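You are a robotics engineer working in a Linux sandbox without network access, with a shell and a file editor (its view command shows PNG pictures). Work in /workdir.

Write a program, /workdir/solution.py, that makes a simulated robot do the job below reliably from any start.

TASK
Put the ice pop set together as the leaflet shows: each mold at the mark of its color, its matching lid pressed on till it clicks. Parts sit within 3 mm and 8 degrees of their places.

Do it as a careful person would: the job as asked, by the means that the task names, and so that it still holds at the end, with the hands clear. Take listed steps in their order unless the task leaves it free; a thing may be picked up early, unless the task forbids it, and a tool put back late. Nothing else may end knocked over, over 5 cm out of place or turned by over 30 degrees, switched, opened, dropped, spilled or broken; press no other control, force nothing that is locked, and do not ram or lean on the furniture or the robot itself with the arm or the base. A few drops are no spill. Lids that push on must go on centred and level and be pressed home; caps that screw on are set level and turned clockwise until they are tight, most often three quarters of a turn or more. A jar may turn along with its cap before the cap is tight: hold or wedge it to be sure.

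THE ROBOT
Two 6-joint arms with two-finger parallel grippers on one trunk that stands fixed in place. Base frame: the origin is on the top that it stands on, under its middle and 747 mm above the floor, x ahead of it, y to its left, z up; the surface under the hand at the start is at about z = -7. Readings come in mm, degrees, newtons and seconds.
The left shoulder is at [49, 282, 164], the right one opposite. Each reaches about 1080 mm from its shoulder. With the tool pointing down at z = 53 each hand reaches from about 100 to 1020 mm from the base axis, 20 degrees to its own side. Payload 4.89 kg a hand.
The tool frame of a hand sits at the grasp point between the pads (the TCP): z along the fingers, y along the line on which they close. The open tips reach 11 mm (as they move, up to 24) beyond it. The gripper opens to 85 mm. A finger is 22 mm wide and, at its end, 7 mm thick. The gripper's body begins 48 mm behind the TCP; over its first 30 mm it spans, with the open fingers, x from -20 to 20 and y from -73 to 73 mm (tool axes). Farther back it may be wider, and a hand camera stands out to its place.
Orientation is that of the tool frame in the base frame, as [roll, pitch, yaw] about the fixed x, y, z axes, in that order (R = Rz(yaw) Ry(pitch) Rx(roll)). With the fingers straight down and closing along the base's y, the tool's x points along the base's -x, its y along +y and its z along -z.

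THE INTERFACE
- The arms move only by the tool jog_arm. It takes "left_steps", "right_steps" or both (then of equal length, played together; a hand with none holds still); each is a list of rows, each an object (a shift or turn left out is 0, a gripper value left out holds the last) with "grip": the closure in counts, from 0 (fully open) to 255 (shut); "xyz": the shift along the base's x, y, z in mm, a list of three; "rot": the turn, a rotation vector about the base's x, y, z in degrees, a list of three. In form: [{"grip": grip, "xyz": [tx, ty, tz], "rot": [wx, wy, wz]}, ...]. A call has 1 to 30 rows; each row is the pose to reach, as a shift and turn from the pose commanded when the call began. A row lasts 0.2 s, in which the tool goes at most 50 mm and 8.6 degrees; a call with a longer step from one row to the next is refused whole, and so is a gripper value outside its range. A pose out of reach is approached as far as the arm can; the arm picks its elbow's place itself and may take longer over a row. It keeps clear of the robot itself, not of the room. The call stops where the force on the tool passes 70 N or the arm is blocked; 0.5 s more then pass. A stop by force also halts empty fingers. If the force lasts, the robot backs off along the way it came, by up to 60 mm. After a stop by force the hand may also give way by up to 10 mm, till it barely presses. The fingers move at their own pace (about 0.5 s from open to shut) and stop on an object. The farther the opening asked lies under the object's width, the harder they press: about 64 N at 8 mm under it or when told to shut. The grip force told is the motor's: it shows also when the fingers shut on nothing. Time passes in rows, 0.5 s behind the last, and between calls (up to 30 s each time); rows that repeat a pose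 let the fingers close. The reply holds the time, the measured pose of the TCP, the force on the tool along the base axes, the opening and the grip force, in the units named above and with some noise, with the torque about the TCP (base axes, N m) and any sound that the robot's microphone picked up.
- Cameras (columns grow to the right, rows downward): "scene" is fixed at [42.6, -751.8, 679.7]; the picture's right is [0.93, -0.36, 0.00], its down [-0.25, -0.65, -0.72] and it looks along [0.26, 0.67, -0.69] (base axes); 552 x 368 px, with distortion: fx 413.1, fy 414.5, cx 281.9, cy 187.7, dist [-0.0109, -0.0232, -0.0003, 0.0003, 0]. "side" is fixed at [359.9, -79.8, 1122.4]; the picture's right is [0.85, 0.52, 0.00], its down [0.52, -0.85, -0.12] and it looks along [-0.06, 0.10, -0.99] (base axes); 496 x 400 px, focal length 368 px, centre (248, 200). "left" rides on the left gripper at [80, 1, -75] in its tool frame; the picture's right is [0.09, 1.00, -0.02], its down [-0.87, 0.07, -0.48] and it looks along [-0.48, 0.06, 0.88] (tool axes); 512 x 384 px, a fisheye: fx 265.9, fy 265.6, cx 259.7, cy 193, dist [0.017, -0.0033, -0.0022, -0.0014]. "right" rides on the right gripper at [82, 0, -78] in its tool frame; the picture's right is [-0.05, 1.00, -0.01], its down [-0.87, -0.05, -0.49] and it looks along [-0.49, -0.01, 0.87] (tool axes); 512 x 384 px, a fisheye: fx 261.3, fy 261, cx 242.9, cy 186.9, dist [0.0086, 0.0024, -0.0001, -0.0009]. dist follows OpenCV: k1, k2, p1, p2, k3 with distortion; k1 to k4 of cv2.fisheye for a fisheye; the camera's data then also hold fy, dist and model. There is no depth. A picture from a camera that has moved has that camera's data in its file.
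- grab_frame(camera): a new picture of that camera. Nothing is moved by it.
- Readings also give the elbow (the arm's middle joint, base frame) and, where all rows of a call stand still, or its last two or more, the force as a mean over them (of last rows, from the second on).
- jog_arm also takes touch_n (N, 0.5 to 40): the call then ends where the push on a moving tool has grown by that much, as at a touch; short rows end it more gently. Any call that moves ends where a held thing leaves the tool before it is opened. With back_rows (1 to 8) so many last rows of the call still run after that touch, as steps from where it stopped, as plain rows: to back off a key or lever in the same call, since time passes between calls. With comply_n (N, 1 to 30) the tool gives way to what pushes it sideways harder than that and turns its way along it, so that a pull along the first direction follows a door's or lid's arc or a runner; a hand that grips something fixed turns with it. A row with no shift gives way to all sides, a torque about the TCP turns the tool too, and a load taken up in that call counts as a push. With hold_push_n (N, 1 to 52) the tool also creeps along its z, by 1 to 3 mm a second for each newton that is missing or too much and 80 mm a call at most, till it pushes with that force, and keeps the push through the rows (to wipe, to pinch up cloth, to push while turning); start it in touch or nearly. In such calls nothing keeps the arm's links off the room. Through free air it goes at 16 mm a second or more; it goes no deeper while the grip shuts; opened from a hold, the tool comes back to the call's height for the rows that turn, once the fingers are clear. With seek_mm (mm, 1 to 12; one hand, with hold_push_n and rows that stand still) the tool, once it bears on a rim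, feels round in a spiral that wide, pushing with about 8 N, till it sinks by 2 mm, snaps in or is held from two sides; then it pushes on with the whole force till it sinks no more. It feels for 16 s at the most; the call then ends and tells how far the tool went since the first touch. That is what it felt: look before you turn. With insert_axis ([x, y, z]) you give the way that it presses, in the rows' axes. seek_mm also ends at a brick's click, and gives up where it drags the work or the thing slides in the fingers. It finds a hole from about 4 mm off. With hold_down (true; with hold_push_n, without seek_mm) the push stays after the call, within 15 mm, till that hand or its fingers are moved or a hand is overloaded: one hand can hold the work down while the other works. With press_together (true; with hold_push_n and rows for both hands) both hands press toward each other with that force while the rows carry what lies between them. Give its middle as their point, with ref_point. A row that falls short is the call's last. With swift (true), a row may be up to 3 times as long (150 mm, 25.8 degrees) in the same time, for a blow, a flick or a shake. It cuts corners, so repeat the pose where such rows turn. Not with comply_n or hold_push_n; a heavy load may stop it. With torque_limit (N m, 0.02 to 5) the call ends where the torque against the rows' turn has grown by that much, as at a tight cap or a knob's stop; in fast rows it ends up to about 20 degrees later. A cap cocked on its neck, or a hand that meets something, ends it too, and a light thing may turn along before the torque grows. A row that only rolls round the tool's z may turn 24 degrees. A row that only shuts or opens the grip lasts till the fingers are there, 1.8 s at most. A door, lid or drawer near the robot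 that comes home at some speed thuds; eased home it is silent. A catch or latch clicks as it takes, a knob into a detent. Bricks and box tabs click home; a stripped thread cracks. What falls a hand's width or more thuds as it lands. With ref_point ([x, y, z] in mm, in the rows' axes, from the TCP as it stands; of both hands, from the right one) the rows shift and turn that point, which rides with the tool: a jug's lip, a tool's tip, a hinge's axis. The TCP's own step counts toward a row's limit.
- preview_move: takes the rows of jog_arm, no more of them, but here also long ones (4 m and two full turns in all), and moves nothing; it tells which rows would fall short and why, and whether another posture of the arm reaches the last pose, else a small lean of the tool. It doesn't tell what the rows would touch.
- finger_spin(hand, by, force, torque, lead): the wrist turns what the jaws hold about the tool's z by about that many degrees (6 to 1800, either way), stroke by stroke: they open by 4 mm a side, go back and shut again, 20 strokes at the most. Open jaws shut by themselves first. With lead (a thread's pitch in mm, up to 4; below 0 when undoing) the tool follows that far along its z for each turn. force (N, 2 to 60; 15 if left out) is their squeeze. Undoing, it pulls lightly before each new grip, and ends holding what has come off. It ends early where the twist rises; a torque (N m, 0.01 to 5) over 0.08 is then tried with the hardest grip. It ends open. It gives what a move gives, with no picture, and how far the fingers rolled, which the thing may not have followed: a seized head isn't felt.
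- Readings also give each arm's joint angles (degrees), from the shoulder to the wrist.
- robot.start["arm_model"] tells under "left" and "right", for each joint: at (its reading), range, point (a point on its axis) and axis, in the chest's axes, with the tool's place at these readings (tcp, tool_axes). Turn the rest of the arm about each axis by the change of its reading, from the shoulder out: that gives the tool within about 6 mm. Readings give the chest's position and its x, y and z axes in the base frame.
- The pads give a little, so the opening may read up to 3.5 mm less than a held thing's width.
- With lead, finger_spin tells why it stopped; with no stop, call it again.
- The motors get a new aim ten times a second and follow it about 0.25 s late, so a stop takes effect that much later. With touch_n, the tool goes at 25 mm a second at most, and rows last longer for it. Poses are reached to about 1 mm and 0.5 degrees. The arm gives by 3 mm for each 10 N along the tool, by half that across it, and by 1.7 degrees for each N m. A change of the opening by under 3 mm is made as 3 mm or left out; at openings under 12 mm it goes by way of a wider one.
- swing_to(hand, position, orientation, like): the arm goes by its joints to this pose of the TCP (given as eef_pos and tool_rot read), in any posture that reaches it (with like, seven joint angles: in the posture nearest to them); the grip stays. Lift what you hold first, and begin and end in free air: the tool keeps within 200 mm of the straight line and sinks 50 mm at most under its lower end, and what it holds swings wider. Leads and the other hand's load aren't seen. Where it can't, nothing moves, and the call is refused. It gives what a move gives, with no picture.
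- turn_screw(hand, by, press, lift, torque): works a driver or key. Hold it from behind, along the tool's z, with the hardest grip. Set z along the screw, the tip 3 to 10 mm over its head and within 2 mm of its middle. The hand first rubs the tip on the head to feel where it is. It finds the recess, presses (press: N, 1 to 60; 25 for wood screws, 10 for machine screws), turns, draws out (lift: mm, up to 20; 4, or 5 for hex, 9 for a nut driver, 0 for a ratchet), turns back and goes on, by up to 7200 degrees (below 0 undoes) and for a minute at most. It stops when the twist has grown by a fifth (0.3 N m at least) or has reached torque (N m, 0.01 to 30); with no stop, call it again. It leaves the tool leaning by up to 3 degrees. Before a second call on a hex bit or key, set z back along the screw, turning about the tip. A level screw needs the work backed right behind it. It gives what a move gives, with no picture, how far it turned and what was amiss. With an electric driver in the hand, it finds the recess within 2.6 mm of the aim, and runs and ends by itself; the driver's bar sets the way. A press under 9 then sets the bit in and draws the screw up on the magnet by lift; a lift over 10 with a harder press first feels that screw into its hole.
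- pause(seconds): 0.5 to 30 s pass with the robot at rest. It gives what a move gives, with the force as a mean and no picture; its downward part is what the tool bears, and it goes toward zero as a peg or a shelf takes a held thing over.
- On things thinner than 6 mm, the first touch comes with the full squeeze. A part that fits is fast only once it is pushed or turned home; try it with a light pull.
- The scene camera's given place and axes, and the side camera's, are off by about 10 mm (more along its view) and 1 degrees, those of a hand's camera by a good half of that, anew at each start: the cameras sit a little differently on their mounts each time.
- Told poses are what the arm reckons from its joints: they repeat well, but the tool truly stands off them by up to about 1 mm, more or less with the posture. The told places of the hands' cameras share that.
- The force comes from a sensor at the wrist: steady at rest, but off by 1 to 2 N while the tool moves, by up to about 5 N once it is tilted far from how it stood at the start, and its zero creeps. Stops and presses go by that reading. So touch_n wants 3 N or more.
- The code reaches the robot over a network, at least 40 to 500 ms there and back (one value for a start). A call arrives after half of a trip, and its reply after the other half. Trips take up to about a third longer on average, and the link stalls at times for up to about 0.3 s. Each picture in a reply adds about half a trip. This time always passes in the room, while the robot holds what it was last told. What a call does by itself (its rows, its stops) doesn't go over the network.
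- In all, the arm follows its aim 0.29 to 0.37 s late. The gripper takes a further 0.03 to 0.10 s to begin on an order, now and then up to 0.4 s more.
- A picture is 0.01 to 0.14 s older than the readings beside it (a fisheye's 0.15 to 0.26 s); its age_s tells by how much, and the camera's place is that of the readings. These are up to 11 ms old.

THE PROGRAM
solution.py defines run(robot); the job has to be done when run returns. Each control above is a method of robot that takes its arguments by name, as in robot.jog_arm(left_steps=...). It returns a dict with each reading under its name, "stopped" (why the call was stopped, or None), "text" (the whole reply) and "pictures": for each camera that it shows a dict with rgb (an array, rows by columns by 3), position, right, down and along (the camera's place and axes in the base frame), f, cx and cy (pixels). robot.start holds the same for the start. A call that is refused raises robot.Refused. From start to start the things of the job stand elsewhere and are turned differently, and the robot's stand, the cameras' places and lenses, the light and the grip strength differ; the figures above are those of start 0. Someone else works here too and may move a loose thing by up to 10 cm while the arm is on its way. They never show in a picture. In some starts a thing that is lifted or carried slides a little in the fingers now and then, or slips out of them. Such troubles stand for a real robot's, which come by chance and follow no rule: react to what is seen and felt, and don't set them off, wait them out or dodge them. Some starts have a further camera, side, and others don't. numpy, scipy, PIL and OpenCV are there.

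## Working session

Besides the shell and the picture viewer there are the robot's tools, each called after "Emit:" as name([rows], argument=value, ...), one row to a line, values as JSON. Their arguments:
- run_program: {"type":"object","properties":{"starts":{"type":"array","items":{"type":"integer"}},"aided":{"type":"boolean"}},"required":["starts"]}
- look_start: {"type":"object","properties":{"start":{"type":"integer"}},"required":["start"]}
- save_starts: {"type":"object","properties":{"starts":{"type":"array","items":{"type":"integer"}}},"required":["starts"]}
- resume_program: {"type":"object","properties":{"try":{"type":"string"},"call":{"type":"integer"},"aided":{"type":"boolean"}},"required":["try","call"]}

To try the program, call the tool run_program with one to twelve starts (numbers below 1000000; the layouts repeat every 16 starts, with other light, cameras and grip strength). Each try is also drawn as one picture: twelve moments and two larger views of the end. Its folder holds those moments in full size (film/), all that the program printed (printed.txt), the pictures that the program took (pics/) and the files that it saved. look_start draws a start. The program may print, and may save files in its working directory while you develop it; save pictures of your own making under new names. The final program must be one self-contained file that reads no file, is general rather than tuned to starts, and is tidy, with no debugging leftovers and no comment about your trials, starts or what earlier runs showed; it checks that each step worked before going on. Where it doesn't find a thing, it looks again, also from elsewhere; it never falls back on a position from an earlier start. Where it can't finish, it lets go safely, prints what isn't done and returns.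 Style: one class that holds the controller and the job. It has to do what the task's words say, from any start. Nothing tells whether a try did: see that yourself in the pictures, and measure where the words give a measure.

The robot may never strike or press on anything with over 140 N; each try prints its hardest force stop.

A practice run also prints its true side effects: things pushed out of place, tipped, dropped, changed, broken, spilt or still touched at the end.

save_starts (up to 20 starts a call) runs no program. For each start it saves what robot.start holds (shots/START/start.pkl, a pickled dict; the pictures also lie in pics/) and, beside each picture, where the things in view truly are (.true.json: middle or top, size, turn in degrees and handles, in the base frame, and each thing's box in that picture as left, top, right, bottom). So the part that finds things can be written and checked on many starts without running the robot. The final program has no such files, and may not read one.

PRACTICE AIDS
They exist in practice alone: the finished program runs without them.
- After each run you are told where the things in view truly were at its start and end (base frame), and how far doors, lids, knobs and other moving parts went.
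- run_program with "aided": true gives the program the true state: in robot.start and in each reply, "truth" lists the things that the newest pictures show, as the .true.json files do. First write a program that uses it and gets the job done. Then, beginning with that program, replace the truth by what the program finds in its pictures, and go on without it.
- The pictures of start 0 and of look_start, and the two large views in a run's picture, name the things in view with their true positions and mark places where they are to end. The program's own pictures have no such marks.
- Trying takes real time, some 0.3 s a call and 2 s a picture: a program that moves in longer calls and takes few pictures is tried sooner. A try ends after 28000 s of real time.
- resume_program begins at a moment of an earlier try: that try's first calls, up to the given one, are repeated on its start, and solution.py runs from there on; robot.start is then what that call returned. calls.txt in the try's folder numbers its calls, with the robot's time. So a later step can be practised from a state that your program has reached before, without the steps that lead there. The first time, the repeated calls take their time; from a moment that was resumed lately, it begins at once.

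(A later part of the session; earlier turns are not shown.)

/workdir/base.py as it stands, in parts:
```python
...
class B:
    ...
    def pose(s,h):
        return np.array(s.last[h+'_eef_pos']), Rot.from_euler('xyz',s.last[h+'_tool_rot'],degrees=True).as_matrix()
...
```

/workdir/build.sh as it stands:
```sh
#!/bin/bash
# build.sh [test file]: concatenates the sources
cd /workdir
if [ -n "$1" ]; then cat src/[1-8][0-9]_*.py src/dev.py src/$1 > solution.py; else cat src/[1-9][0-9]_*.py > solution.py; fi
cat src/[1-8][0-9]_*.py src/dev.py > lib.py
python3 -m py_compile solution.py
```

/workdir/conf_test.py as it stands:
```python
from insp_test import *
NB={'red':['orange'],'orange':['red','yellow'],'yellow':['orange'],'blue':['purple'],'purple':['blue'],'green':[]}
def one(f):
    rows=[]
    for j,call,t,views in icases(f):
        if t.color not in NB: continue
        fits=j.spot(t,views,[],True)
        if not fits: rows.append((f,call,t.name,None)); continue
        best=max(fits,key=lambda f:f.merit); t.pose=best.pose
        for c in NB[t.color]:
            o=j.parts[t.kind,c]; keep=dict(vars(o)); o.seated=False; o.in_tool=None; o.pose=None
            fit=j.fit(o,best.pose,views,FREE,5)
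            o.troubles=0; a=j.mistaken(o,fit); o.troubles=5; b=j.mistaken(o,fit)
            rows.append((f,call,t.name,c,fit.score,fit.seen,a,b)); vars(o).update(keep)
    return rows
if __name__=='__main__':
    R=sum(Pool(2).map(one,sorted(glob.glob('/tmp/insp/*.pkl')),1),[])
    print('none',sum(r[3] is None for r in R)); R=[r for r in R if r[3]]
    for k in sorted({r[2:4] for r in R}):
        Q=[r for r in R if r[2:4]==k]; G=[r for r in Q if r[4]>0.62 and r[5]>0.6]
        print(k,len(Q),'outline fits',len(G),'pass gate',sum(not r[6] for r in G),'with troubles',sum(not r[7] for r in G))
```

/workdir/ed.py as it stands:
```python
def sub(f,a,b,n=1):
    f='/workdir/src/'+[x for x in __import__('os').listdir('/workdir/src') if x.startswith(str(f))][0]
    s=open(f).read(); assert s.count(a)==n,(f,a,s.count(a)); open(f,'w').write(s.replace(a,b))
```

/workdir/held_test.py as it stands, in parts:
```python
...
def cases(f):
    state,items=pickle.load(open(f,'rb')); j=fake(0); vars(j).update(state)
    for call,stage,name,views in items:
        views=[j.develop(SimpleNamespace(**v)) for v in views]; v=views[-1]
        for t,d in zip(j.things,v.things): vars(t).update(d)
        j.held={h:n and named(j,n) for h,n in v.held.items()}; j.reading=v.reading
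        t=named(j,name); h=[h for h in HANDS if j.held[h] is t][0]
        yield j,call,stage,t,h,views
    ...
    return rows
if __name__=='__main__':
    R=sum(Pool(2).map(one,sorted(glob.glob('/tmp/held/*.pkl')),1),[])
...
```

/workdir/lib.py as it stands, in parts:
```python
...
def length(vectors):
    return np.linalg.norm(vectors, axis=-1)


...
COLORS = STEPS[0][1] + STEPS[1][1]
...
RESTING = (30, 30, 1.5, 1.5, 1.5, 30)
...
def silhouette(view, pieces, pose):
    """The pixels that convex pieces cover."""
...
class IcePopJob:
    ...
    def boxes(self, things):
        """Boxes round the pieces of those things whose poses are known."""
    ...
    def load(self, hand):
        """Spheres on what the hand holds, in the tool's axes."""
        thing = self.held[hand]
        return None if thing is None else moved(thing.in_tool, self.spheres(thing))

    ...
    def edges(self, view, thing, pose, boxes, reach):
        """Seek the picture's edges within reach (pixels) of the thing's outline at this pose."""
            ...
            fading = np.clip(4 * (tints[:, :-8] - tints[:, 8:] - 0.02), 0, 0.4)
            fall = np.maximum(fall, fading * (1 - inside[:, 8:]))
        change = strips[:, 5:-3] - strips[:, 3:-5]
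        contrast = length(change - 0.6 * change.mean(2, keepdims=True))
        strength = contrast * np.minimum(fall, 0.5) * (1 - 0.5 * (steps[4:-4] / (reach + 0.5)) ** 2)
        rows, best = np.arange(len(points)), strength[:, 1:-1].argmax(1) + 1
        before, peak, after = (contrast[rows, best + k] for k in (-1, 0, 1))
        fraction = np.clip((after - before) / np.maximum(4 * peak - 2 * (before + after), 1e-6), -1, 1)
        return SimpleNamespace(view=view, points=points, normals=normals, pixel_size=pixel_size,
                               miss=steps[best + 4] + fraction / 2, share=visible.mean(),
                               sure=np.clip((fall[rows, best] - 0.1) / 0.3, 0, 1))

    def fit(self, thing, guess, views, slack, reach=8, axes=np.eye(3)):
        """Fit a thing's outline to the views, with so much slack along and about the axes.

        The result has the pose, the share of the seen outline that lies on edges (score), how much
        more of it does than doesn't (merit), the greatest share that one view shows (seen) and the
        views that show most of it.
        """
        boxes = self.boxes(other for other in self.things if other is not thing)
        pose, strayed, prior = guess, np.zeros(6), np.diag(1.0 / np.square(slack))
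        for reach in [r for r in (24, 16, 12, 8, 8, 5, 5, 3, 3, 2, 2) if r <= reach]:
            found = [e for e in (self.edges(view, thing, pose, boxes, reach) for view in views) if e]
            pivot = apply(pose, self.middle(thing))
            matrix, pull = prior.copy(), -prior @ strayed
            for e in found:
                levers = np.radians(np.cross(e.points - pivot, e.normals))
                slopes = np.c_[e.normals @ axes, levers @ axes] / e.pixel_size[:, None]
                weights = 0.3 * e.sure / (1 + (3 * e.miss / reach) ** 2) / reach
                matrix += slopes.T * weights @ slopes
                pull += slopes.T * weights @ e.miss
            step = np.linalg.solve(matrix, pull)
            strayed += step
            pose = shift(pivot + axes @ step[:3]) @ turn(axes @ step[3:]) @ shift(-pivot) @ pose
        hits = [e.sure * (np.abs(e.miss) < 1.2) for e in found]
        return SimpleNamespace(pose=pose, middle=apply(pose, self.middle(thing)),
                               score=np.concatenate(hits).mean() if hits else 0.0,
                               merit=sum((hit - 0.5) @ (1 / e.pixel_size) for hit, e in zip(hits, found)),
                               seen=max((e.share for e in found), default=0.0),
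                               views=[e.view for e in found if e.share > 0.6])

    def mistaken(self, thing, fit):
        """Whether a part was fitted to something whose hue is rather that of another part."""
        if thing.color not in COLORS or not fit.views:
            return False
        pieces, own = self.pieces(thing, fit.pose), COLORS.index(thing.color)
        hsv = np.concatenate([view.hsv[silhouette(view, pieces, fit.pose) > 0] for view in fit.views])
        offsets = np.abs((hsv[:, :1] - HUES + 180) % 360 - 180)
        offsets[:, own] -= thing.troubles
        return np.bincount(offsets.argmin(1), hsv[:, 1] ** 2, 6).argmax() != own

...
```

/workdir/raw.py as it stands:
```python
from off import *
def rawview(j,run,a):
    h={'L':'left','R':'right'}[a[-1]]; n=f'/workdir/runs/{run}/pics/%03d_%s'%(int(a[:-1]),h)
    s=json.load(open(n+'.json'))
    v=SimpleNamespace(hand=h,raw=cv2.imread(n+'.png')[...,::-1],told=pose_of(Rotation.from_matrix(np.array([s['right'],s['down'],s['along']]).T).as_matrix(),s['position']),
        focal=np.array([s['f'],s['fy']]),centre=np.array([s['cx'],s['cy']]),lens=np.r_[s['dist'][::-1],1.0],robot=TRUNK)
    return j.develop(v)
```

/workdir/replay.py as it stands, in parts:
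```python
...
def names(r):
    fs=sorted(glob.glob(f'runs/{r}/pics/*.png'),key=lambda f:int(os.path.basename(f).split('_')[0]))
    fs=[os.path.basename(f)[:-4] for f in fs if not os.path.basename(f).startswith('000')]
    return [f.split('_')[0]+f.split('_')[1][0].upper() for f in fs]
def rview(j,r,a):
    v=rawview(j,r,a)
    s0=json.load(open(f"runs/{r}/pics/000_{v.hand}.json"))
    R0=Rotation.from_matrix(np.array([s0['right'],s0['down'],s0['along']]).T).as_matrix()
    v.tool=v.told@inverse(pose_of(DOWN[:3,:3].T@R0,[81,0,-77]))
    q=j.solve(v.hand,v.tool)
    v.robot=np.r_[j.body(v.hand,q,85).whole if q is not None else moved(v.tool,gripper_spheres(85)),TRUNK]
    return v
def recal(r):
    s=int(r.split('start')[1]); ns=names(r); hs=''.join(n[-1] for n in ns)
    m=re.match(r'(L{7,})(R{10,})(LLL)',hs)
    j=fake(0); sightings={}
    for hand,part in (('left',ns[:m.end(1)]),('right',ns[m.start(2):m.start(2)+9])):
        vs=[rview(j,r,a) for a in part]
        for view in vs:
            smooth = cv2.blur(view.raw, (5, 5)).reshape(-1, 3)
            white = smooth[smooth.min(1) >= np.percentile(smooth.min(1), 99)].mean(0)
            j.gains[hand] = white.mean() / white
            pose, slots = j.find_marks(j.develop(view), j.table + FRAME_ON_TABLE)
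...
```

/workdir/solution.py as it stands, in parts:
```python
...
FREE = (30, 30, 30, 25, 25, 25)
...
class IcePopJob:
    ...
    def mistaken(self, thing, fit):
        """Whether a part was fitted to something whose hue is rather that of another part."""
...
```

View /workdir/v/a.png

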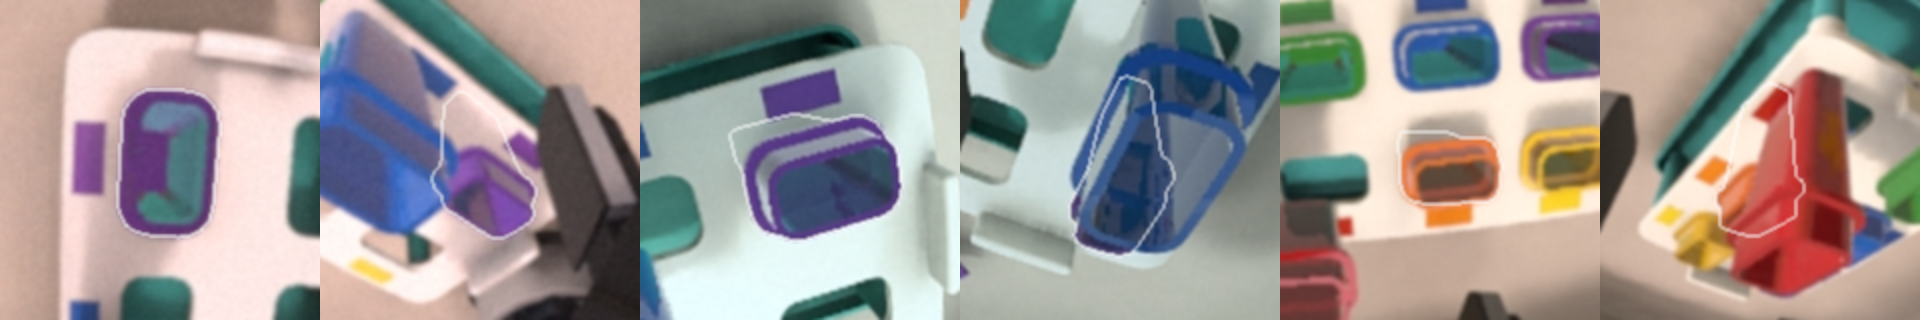

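```bash
cd /workdir && python3 - <<'E'
from ed import sub
sub(30,'''        return SimpleNamespace(view=view, points=points, normals=normals, pixel_size=pixel_size,
''','''        return SimpleNamespace(points=points, normals=normals, pixel_size=pixel_size, inner=hsv[:, :6],
''')
sub(30,'''        more of it does than doesn't (merit), the greatest share that one view shows (seen) and the
        views that show most of it.
''','''        more of it does than doesn't (merit), the greatest share that one view shows (seen) and the
        pixels just inside it (inner).
''')
sub(30,'''                               views=[e.view for e in found if e.share > 0.6])
''','''                               inner=[e.inner for e in found])
''')
sub(30,'''        if thing.color not in COLORS or not fit.views:
            return False
        pieces, own = self.pieces(thing, fit.pose), COLORS.index(thing.color)
        hsv = np.concatenate([view.hsv[silhouette(view, pieces, fit.pose) > 0] for view in fit.views])
''','''        if thing.color not in COLORS:
            return False
        hsv, own = np.concatenate(fit.inner).reshape(-1, 3), COLORS.index(thing.color)
''')
E
./build.sh
cat > mk_hue2.py <<'E'
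from replay import *
from multiprocessing import Pool
def one(r):
    try: j=recal(r)
    except Exception as e: print(r,repr(e)); return []
    ns=names(r); hs=''.join(n[-1] for n in ns); m=re.match(r'(L{7,})(R{10,})(LLL)',hs); rows=[]
    for a in ns[m.end(2)-3::2]:
        v=rview(j,r,a)
        for t in j.parts.values():
            if t.pose is None or t.merit<25: continue
            e=j.edges(v,t,t.pose,j.boxes(o for o in j.things if o is not t),3)
            if e and e.share>0.8 and (e.sure*(np.abs(e.miss)<2.2)).mean()>0.6:
                f=j.fit(t,t.pose,[v],RESTING,3)
                if f.score>0.8: rows.append((r,a,t.kind,t.color,length(f.middle-v.pose[:3,3]),f.score,np.concatenate(f.inner).astype(np.float16)))
    return rows
if __name__=='__main__':
    seen={}
    for r in sorted(os.listdir('runs')):
        if 15<=int(r[:3])<=37 and os.path.isdir(f'runs/{r}/pics') and re.match(r'(L{7,})(R{10,})(LLL)',''.join(n[-1] for n in names(r))): seen[r.split('start')[1]]=r
    R=sum(Pool(2).map(one,list(seen.values()),1),[]); pickle.dump(R,open('/tmp/hues2.pkl','wb')); print(len(R))
E
cat > an_hue5.py <<'E'
import pickle, numpy as np
from lib import *
R=pickle.load(open('/tmp/hues2.pkl','rb'))
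from collections import defaultdict
for red in (1,2,3,4):
  for k,pw in ((4,2),(6,2),(4,4),(6,4)):
    H=np.array([269,221,120,50,25,red]); bad=defaultdict(list); n=0
    for r,a,kind,c,d,s,h in R:
        h=h[:,:k].reshape(-1,3).astype(np.float32); n+=1
        v=np.bincount(np.abs((h[:,:1]-H+180)%360-180).argmin(1),h[:,1]**pw)
        if COLORS[v.argmax()]!=c: bad[kind,c,COLORS[v.argmax()]].append((r,a,int(d)))
    print(red,k,pw,n,{'/'.join(k):(len(v),sum(x[2]<380 for x in v),len({x[0] for x in v})) for k,v in bad.items()})
E
time python3 mk_hue2.py && python3 an_hue5.py; head -30 held_test.py
```

```text
Still running in the background as job /tmp/bash_jobs.1000/c462994df10f (pid 15387).
```

```bash
cd /workdir && cat src/50_plan.py; head -30 held_test.py; ls /tmp/held | wc -l
```

```text
    # ------------------------------------------------------------ planning

    def grasp_of(self, hand):
        """The hand's grasp on what it holds. A grasp has the tool's pose in the thing's axes."""
        return SimpleNamespace(tool=inverse(self.held[hand].in_tool), width=self.opening(hand))

    def top_grasps(self, thing):
        """The two grasps from straight above."""
        tips, width, spare = TOP_GRASPS[thing.kind]
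        width *= self.scale
        tool = shift((tips * self.scale + tip_reach(width)) * Z) @ DOWN
        return [SimpleNamespace(tool=tool @ turn(flip * Z), width=width, depth=0.0,
                                opening=width + spare, cost=0.0) for flip in (0, 180)]

    def side_grasps(self, thing):
        """Grasps across a part, from roughly above, as deep as what it lies on allows."""
        floor = max(apply(thing.pose, np.concatenate(self.pieces(thing)))[:, 2].min() - 1, self.table)
        leans = [0] if thing.pose[2, 2] > 0.9 else range(-33, 34, 11)
        for (z, widths, cost), face, lean, pitch, flip in product(
                WAISTS[thing.kind], range(4), leans, range(-48, 85, 12), (0, 180)):
            width = widths[face % 2] * self.scale
            tool = (shift(z * self.scale * Z) @ turn((90 * face + lean) * Z) @ turn((90 + pitch) * X)
                    @ turn((90 + flip) * Z))
            across, closing, ahead, height = (thing.pose @ tool)[2]
            if ahead < -0.55:
                spare = height - floor - 3 - 11 * abs(across) - (width / 2 + 14) * abs(closing)
                depth = min(spare / -ahead, 13)
                if depth > 1.5:
                    tilt = np.degrees(np.arccos(min(-ahead, 1)))
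                    yield SimpleNamespace(
                        tool=tool @ shift((depth - tip_reach(width)) * Z), width=width, depth=depth,
                        opening=width + 16, cost=4 + cost + (lean / 6) ** 2 + tilt / 9 + 10 / depth)

    def approach_room(self, hand, tool, opening, other, boxes):
        """The least room on the straight way in along the fingers."""
        room = np.inf
        for back in np.linspace(0, APPROACH, 4):
            room = min(room, self.room_at(hand, tool @ shift(-back * Z), other, boxes, opening))
            if room < -4:
                break
        return room

    def fitted_in(self, hand, thing, grasp, other, boxes):
        """A grasp and its room. In a tight spot the fingers open less, then also go less deep."""
        room = self.approach_room(hand, thing.pose @ grasp.tool, grasp.opening, other, boxes)
        for wanted, back in ((4, 0), (1.2, max(grasp.depth - 3, 0))):
            if -9 < room < wanted:
                grasp = SimpleNamespace(tool=grasp.tool @ shift(-back * Z), width=grasp.width,
                                        opening=grasp.width + 9, cost=grasp.cost + 4)
                room = self.approach_room(hand, thing.pose @ grasp.tool, grasp.opening, other, boxes)
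        return grasp, room

    def ranked_grasps(self, thing):
        """The free grasps of a thing where it is, as (cost, hand, grasp), the best first."""
        grasps = [] if thing is self.frame else list(self.side_grasps(thing))
        own = self.boxes([thing])
        grasps = [grasp for grasp in grasps if box_gap(
            moved(thing.pose @ grasp.tool, gripper_spheres(round(grasp.width + 12))), own) > 0]
        if thing.pose[2, 2] > 0.6:
            grasps += self.top_grasps(thing)
        boxes, ranked = self.obstacles(thing), []
        for hand in HANDS:
            other = self.parked(OTHER[hand])
            for grasp in grasps:
                grasp, room = self.fitted_in(hand, thing, grasp, other, boxes)
                room += 0.5 * thing.troubles
                if room > 1.2:
                    reach_over = (max(0, 50 - SIDE[hand] * (thing.pose @ grasp.tool)[1, 3]) / 140) ** 2
                    variety = thing.troubles * self.rng.random() + 6 * sum(
                        length((grasp.tool - missed.tool) @ [0, 0, 20, 1]) < 20 for missed in thing.missed)
                    ranked.append((grasp.cost + reach_over + variety + 40 / min(room, 12), hand, grasp))
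        return sorted(ranked, key=lambda choice: choice[0])

    def way_up(self, hand):
        """The direction in which to lift a thing: along its axis if it stands, or else the freest."""
        thing, tool = self.held[hand], self.tool(hand)
        if thing.pose[2, 2] > 0.8:
            return thing.pose[:3, 2]
        other, boxes, load = self.body(OTHER[hand]), self.obstacles(), self.load(hand)
        slanted = [apply(turn(heading * Z) @ turn(25 * Y), Z) for heading in range(0, 360, 45)]
        return max([-tool[:3, 2], Z, *slanted], key=lambda way: sum(
            min(self.room_at(hand, shift(far * way) @ tool, other, boxes, load=load), far / 5)
            for far in np.linspace(10, APPROACH, 6)))

    def seat(self, thing, slot=None):
        """The pose at which a thing belongs, or that which it would have in another slot."""
        if thing is self.frame:
            return self.stand.pose @ shift(FRAME_ON_STAND * self.scale * Z)
        hole = HOLES[self.slots[thing.color][0] if slot is None else slot]
        sunk = FLANGE if thing.kind == "mold" else FLANGE - RIM + PLATE
        return self.frame.pose @ shift((hole - sunk * Z) * self.scale)

    def easiest_turn(self, hand, thing, grasp, pose, yaws):
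        """The pose, turned by one of the yaws, at which the hand sets a thing down best; or None."""
        beneath = [self.frame, self.twin(thing) if thing.kind == "lid" else None]
        other, boxes, best = self.parked(OTHER[hand]), self.obstacles(thing, *beneath), (-np.inf, None)
        for yaw in yaws:
            turned = pose_of((turn(yaw * Z) @ pose)[:3, :3], pose[:3, 3])
            room = min(self.room_at(hand, shift(up * Z) @ turned @ grasp.tool, other, boxes,
                                    grasp.width + RELEASE) for up in (0, 30, HOVER))
            if room > 1.5:
                merit = min(room, 20) - abs(self.solve(hand, turned @ grasp.tool)[5]) / 10
                best = max(best, (merit, turned), key=lambda choice: choice[0])
        return best[1]

    def layings(self, hand):
        """Poses of the tool at which what it holds, or else its fingers, are just above the table."""
        thing, grasp, boxes = self.held[hand], self.grasp_of(hand), self.obstacles()
        fingers = moved(grasp.tool, gripper_spheres(round(grasp.width + RELEASE)))
        spheres = np.r_[fingers, np.pad(np.concatenate(self.pieces(thing)), ((0, 0), (0, 1)))]
        rests = [turn(tilt) @ turn(flip * Z) for tilt, _ in RESTS[thing.kind] for flip in (0, 180)]
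        spots = sorted(product(range(330, 540, 35), range(-330, 340, 55), [self.table]),
                       key=lambda spot: abs(spot[1]) / 8 - box_gap(np.array([[*spot, 0]]), boxes))
        for rest in sorted(rests, key=lambda rest: (rest @ grasp.tool)[2, 2]):
            height = 3 - (moved(rest, spheres) @ [0, 0, 1, -1]).min()
            for spot in spots[:8]:
                pose = shift(spot + height * Z) @ rest
                pose = self.easiest_turn(hand, thing, grasp, pose, range(0, 360, 30))
                if pose is not None:
                    yield pose @ grasp.tool

    def meeting(self, giver, thing, held):
        """A pose at which the giver can hand a part over, and the taker's grasp; or None."""
        taker, boxes, best = OTHER[giver], self.obstacles(thing), (7, None)
        wrist = -held.tool[:3, 2]
        roll = turn(np.degrees(np.arctan2(wrist[1], -wrist[0])) * Z)
        for place, heading, tilt in product(MEETINGS, (0, 25, -25), (45, 25, 65)):
            pose = (shift(place + self.table * Z) @ turn((heading + 90 * SIDE[taker]) * Z)
                    @ turn(tilt * Y) @ roll @ shift(-self.middle(thing)))
            joints = self.solve(giver, pose @ held.tool)
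            if joints is None or box_gap(moved(pose, rod(0 * Z, 100 * Z, 30)), boxes) < 25:
                continue
            for grasp in self.top_grasps(thing):
                room = self.approach_room(taker, pose @ grasp.tool, grasp.opening,
                                          self.body(giver, joints, held.width), boxes)
                if room > best[0]:
                    other = self.body(taker, self.solve(taker, pose @ grasp.tool), grasp.width)
                    room = min(room, self.approach_room(giver, pose @ held.tool, held.width + RELEASE,
                                                        other, boxes))
                if room > best[0] + 1:
                    best = (room, (pose, grasp))
            if best[0] > 12:
                break
        return best[1]

    def next_step(self, hand, thing, grasp):
        """With this grasp, the step that brings a thing nearer to its seat; or None."""
        tips = apply(grasp.tool, tip_reach(grasp.width) * Z)
        if grasp.tool[2, 2] < -0.6 and tips[2] > (TOP_GRASPS[thing.kind][0] - 5) * self.scale:
            seat = self.easiest_turn(hand, thing, grasp, self.seat(thing), (0, 180))
            return None if seat is None else partial(self.set_in, hand, seat)
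        if thing is self.frame or grasp.tool[2, 0] > 0 or self.easiest_turn(
                OTHER[hand], thing, self.top_grasps(thing)[0], self.seat(thing), (0, 180)) is None:
            return None
        plan = self.meeting(hand, thing, grasp)
        return plan and partial(self.hand_over, hand, *plan)

    def choices(self, thing):
        """Hands and grasps to try: first the good ones that lead on, then the best of all."""
        ranked = self.ranked_grasps(thing)
        yield from islice(((hand, grasp) for cost, hand, grasp in ranked[:30]
                           if cost < ranked[0][0] + 9 and self.next_step(hand, thing, grasp)), 4)
        yield from ((hand, grasp) for _, hand, grasp in ranked[:6])

    def pushes(self, thing):
        """Strokes (hand, start, shift) that push a lying part into the open, the best first."""
        boxes, spheres = self.obstacles(thing), moved(thing.pose, self.spheres(thing))
        middle = apply(thing.pose, self.middle(thing))
        strokes = []
        for heading in range(0, 360, 20):
            way = turn(heading * Z)[:3, 0]
            gaps = [box_gap(moved(shift(way * far), spheres), boxes) for far in (0, 15, 30, STROKE)]
            walled = any(way @ outward > 0.1 and (point - middle) @ outward < 3 * STROKE
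                         for point, outward in self.bounds.values())
            if min(gaps) > min(gaps[0], 0) - 2 and not walled:
                outlying = length((middle + STROKE * way)[:2] - [400, 0])
                strokes.append((outlying / 3 - min(gaps[-1], 50) + 5 * self.rng.random(), heading, way))
        leans = [0 * X] + [angle * axis for angle in (22, -22, 44, -44) for axis in (X, Y)]
        for _, heading, way in sorted(strokes):
            behind = ((middle - spheres[:, :3]) @ way).max() + 20
            tips = np.r_[(middle - behind * way)[:2], max(middle[2] - 8, self.table + 9)]
            stroke = (STROKE + 10) * way
            for lean, hand, spin in product(leans, HANDS, range(4)):
                tool = (shift(tips) @ turn(heading * Z) @ turn(lean) @ turn(90 * spin * Z) @ DOWN
                        @ shift(-tip_reach(0) * Z))
                other = self.parked(OTHER[hand])
                if all(self.approach_room(hand, shift(part * stroke) @ tool, 0, other, boxes) > 3
                       for part in (0, 0.5, 1)):
                    yield hand, tool, stroke
from off import *
import sys
from multiprocessing import Pool
def terr2(j,t,pose,v):
    nm={'mold':'ice pop mold','lid':'stick lid'}[t.kind]; c=apply(pose,KINDS[nm][1]*j.scale*Z)
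    L=[x for x in v.truth if x['name']==nm]
    if not L: return np.nan,np.nan
    q=min(L,key=lambda x:length(x['centre']-c))
    return length(q['centre']-c),abs(zxz(pose)[4]-q['tilt'])
def cases(f):
    state,items=pickle.load(open(f,'rb')); j=fake(0); vars(j).update(state)
    for call,stage,name,views in items:
        views=[j.develop(SimpleNamespace(**v)) for v in views]; v=views[-1]
        for t,d in zip(j.things,v.things): vars(t).update(d)
        j.held={h:n and named(j,n) for h,n in v.held.items()}; j.reading=v.reading
        t=named(j,name); h=[h for h in HANDS if j.held[h] is t][0]
        yield j,call,stage,t,h,views
def one(f):
    rows=[]
    for j,call,stage,t,h,views in cases(f):
        before=terr2(j,t,t.pose,views[-1])
        try: j.measure_held(h,views); ok=1
        except RuntimeError: ok=0
        sc=j.fit(t,t.pose,views,(.1,)*6,2).score
        rows.append((f[10:-4],call,stage,t.name,ok,sc,*before,*terr2(j,t,t.pose,views[-1])))
    return rows
if __name__=='__main__':
    R=sum(Pool(2).map(one,sorted(glob.glob('/tmp/held/*.pkl')),1),[])
    pickle.dump(R,open('/tmp/held_%s.res'%sys.argv[1],'wb'))
    for kind in('mold','lid'):
39
```

```bash
cd /workdir; head -20 /tmp/bash_jobs.1000/c462994df10f/stdout | cut -c1-330; cat /tmp/bash_jobs.1000/c462994df10f/stderr; grep -n "def mistaken" -A 10 src/30_see.py
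```

```text
13095
1 4 2 13095 {'mold/orange/red': (10, 5, 7), 'mold/yellow/orange': (1, 0, 1), 'mold/purple/blue': (1, 0, 1)}
1 6 2 13095 {'mold/orange/red': (9, 4, 6), 'mold/yellow/orange': (1, 0, 1), 'mold/purple/blue': (1, 0, 1)}
1 4 4 13095 {'mold/orange/red': (5, 2, 5), 'mold/yellow/orange': (1, 0, 1), 'lid/purple/orange': (2, 0, 2)}
1 6 4 13095 {'mold/yellow/orange': (1, 0, 1), 'lid/purple/orange': (2, 0, 2), 'mold/orange/red': (4, 2, 4), 'lid/purple/blue': (1, 1, 1)}
2 4 2 13095 {'mold/orange/red': (13, 7, 9), 'mold/yellow/orange': (1, 0, 1), 'mold/purple/blue': (1, 0, 1)}
2 6 2 13095 {'mold/orange/red': (10, 4, 6), 'mold/yellow/orange': (1, 0, 1), 'mold/purple/blue': (1, 0, 1)}
2 4 4 13095 {'mold/orange/red': (7, 2, 6), 'mold/yellow/orange': (1, 0, 1), 'lid/purple/orange': (2, 0, 2)}
2 6 4 13095 {'mold/orange/red': (9, 4, 7), 'mold/yellow/orange': (1, 0, 1), 'lid/purple/orange': (2, 0, 2), 'lid/purple/blue': (1, 1, 1)}
3 4 2 13095 {'mold/orange/red': (20, 12, 11), 'mold/yellow/orange': (1, 0, 1), 'mold/purple/blue': (1, 0, 1)}
3 6 2 13095 {'mold/orange/red': (17, 9, 11), 'mold/yellow/orange': (1, 0, 1), 'mold/purple/blue': (1, 0, 1)}
3 4 4 13095 {'mold/orange/red': (13, 5, 9), 'mold/yellow/orange': (1, 0, 1), 'lid/purple/orange': (1, 0, 1)}
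3 6 4 13095 {'mold/orange/red': (11, 4, 8), 'mold/yellow/orange': (1, 0, 1), 'lid/purple/orange': (2, 0, 2), 'lid/purple/blue': (1, 1, 1)}
4 4 2 13095 {'mold/orange/red': (25, 14, 12), 'mold/yellow/orange': (1, 0, 1), 'mold/purple/blue': (1, 0, 1)}
4 6 2 13095 {'mold/orange/red': (23, 12, 13), 'mold/yellow/orange': (1, 0, 1), 'mold/purple/blue': (1, 0, 1)}
4 4 4 13095 {'mold/orange/red': (16, 7, 11), 'mold/yellow/orange': (1, 0, 1), 'lid/purple/orange': (1, 0, 1)}
4 6 4 13095 {'mold/orange/red': (16, 7, 11), 'mold/yellow/orange': (1, 0, 1), 'lid/purple/orange': (2, 0, 2), 'lid/purple/blue': (1, 1, 1)}
from off import *
import sys
from multiprocessing import Pool

real	19m21.842s
user	36m53.720s
sys	0m10.816s
168:    def mistaken(self, thing, fit):
169-        """Whether a part was fitted to something whose hue is rather that of another part."""
170-        if thing.color not in COLORS:
171-            return False
172-        hsv, own = np.concatenate(fit.inner).reshape(-1, 3), COLORS.index(thing.color)
173-        offsets = np.abs((hsv[:, :1] - HUES + 180) % 360 - 180)
174-        offsets[:, own] -= thing.troubles
175-        return np.bincount(offsets.argmin(1), hsv[:, 1] ** 2, 6).argmax() != own
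176-
177-    def find_marks(self, view, z):
178-        """The pose at height z that explains most marks in a view, and each color's slot."""
```

```bash
cd /workdir && ./build.sh && awk 'length>108{print FILENAME": "FNR}' solution.py; python3 -m pyflakes solution.py 2>&1 | head; python3 - <<'E'
import re,ast
s=open('/workdir/solution.py').read(); t=ast.parse(s)
names=[n.name for n in ast.walk(t) if isinstance(n,ast.FunctionDef)]+[x.id for n in t.body if isinstance(n,ast.Assign) for g in n.targets for x in ast.walk(g) if isinstance(x,ast.Name)]
print([n for n in names if len(re.findall(r'\b'+n+r'\b',s))<2]); print(len(s.splitlines()), 'Dev' in s, 'pickle' in s, 'open(' in s)
E
cp solution.py solution_v6.py
cat > seat_test.py <<'E'
from held_test import *
def one(f):
    rows=[]
    for j,call,stage,t,h,views in cases(f):
        for p in j.parts.values():
            if not p.seated: continue
            p.seated=False; p.troubles=0
            fit=j.fit(p,p.pose,views,FREE,5); p.seated=True
            if fit.score>0.62 and fit.seen>0.6: rows.append((f[10:-4],call,p.name,j.mistaken(p,fit)))
    return rows
if __name__=='__main__':
    R=sum(Pool(2).map(one,sorted(glob.glob('/tmp/held/*.pkl')),1),[]); print(len(R),[r for r in R if r[3]])
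E
(python3 seat_test.py > /tmp/seat.txt 2>&1; sed -i 's/o.troubles=0; a=j.mistaken(o,fit); o.troubles=5; b=j.mistaken(o,fit)/o.troubles=0; a=not fit.inner or j.mistaken(o,fit); o.troubles=5; b=not fit.inner or j.mistaken(o,fit)/' conf_test.py; python3 conf_test.py > /tmp/conf.txt 2>&1; python3 insp_test.py v6d v6c > /tmp/insp_v6d.txt 2>&1) > /dev/null 2>&1 &
sleep 1; echo started
```

```text
python3.13: No module named pyflakes
['__init__']
1708 False False False
started
```

Emit:
run_program(starts=[6428,8012])

```text
start 6428: the program ran to its end; ended at 1557 s after 907 calls; force stops 0; side effects: none; picture: runs/041_start6428/film.png
truly, at the start (base frame, mm): ice pop stand middle [231.0, 102.0, 27.0], turned -20.0 degrees; mold frame middle [469.0, 139.0, 11.0], turned -107.0 degrees; ice pop mold middle [426.0, 351.0, 6.0], turned -103.0 degrees; ice pop mold middle [287.0, 276.0, 6.0], turned -71.0 degrees; ice pop mold middle [274.0, 425.0, 6.0], turned 62.0 degrees; ice pop mold middle [397.0, 429.0, 6.0], turned 85.0 degrees; ice pop mold middle [533.0, 433.0, 6.0], turned 84.0 degrees; ice pop mold middle [280.0, 534.0, 6.0], turned 82.0 degrees; stick lid middle [380.0, -210.0, 48.0], turned 92.0 degrees; stick lid middle [459.0, -72.0, 14.0], turned 70.0 degrees; stick lid middle [163.0, -107.0, 10.0], turned -178.0 degrees; stick lid middle [195.0, -239.0, 10.0], turned 159.0 degrees; stick lid middle [609.0, -154.0, 10.0], turned -175.0 degrees; stick lid middle [417.0, -40.0, 10.0], turned -48.0 degrees; ice pop set leaflet middle [720.0, 173.0, 118.0], turned -90.0 degrees; drying block middle [379.0, -167.0, 20.0], turned -88.0 degrees
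truly, at the end (base frame, mm): ice pop stand middle [232.0, 102.0, 27.0], turned -20.0 degrees; mold frame middle [232.0, 102.0, 70.0], turned 160.0 degrees; ice pop mold middle [308.0, 109.0, 45.0], turned -20.0 degrees; ice pop mold middle [243.0, 131.0, 45.0], turned -20.0 degrees; ice pop mold middle [178.0, 156.0, 45.0], turned 160.0 degrees; ice pop mold middle [286.0, 49.0, 45.0], turned -20.0 degrees; ice pop mold middle [222.0, 72.0, 45.0], turned -21.0 degrees; ice pop mold middle [156.0, 96.0, 45.0], turned -20.0 degrees; stick lid middle [308.0, 109.0, 81.0], turned 160.0 degrees; stick lid middle [243.0, 131.0, 81.0], turned 160.0 degrees; stick lid middle [178.0, 156.0, 81.0], turned 160.0 degrees; stick lid middle [286.0, 49.0, 81.0], turned 160.0 degrees; stick lid middle [222.0, 72.0, 81.0], turned 160.0 degrees; stick lid middle [156.0, 96.0, 81.0], turned 159.0 degrees
purple lid: the purple lid isn't seen in the right hand
purple lid: the purple lid isn't seen in the right hand
purple lid: the purple lid isn't seen in the right hand
purple lid: the purple lid has slid in the left hand
The set is put together.

start 8012: the program ran to its end; ended at 1932 s after 880 calls; force stops 0; side effects: none; picture: runs/041_start8012/film.png
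truly, at the start (base frame, mm): ice pop stand middle [231.0, 102.0, 27.0], turned -20.0 degrees; mold frame middle [469.0, 139.0, 11.0], turned -107.0 degrees; ice pop mold middle [426.0, 351.0, 6.0], turned -103.0 degrees; ice pop mold middle [287.0, 276.0, 6.0], turned -71.0 degrees; ice pop mold middle [274.0, 425.0, 6.0], turned 62.0 degrees; ice pop mold middle [397.0, 429.0, 6.0], turned 85.0 degrees; ice pop mold middle [533.0, 433.0, 6.0], turned 84.0 degrees; ice pop mold middle [280.0, 534.0, 6.0], turned 82.0 degrees; stick lid middle [380.0, -210.0, 48.0], turned 92.0 degrees; stick lid middle [461.0, -73.0, 10.0], turned 36.0 degrees; stick lid middle [163.0, -111.0, 10.0], turned -178.0 degrees; stick lid middle [194.0, -240.0, 10.0], turned 159.0 degrees; stick lid middle [609.0, -154.0, 10.0], turned -175.0 degrees; stick lid middle [418.0, -41.0, 10.0], turned -54.0 degrees; drying block middle [379.0, -167.0, 20.0], turned -88.0 degrees; ice pop set leaflet middle [720.0, 173.0, 118.0], turned -90.0 degrees
truly, at the end (base frame, mm): ice pop stand middle [230.0, 100.0, 27.0], turned -20.0 degrees; mold frame middle [230.0, 100.0, 70.0], turned -20.0 degrees; ice pop mold middle [154.0, 95.0, 45.0], turned -20.0 degrees; ice pop mold middle [219.0, 71.0, 45.0], turned -20.0 degrees; ice pop mold middle [284.0, 47.0, 45.0], turned -20.0 degrees; ice pop mold middle [176.0, 153.0, 45.0], turned 160.0 degrees; ice pop mold middle [242.0, 130.0, 45.0], turned -20.0 degrees; ice pop mold middle [306.0, 106.0, 45.0], turned -20.0 degrees; stick lid middle [154.0, 95.0, 81.0], turned 159.0 degrees; stick lid middle [219.0, 71.0, 81.0], turned 161.0 degrees; stick lid middle [284.0, 47.0, 81.0], turned -20.0 degrees; stick lid middle [176.0, 153.0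, 81.0], turned -20.0 degrees; stick lid middle [242.0, 130.0, 81.0], turned -20.0 degrees; stick lid middle [306.0, 106.0, 81.0], turned -19.0 degrees
The set is put together.
```

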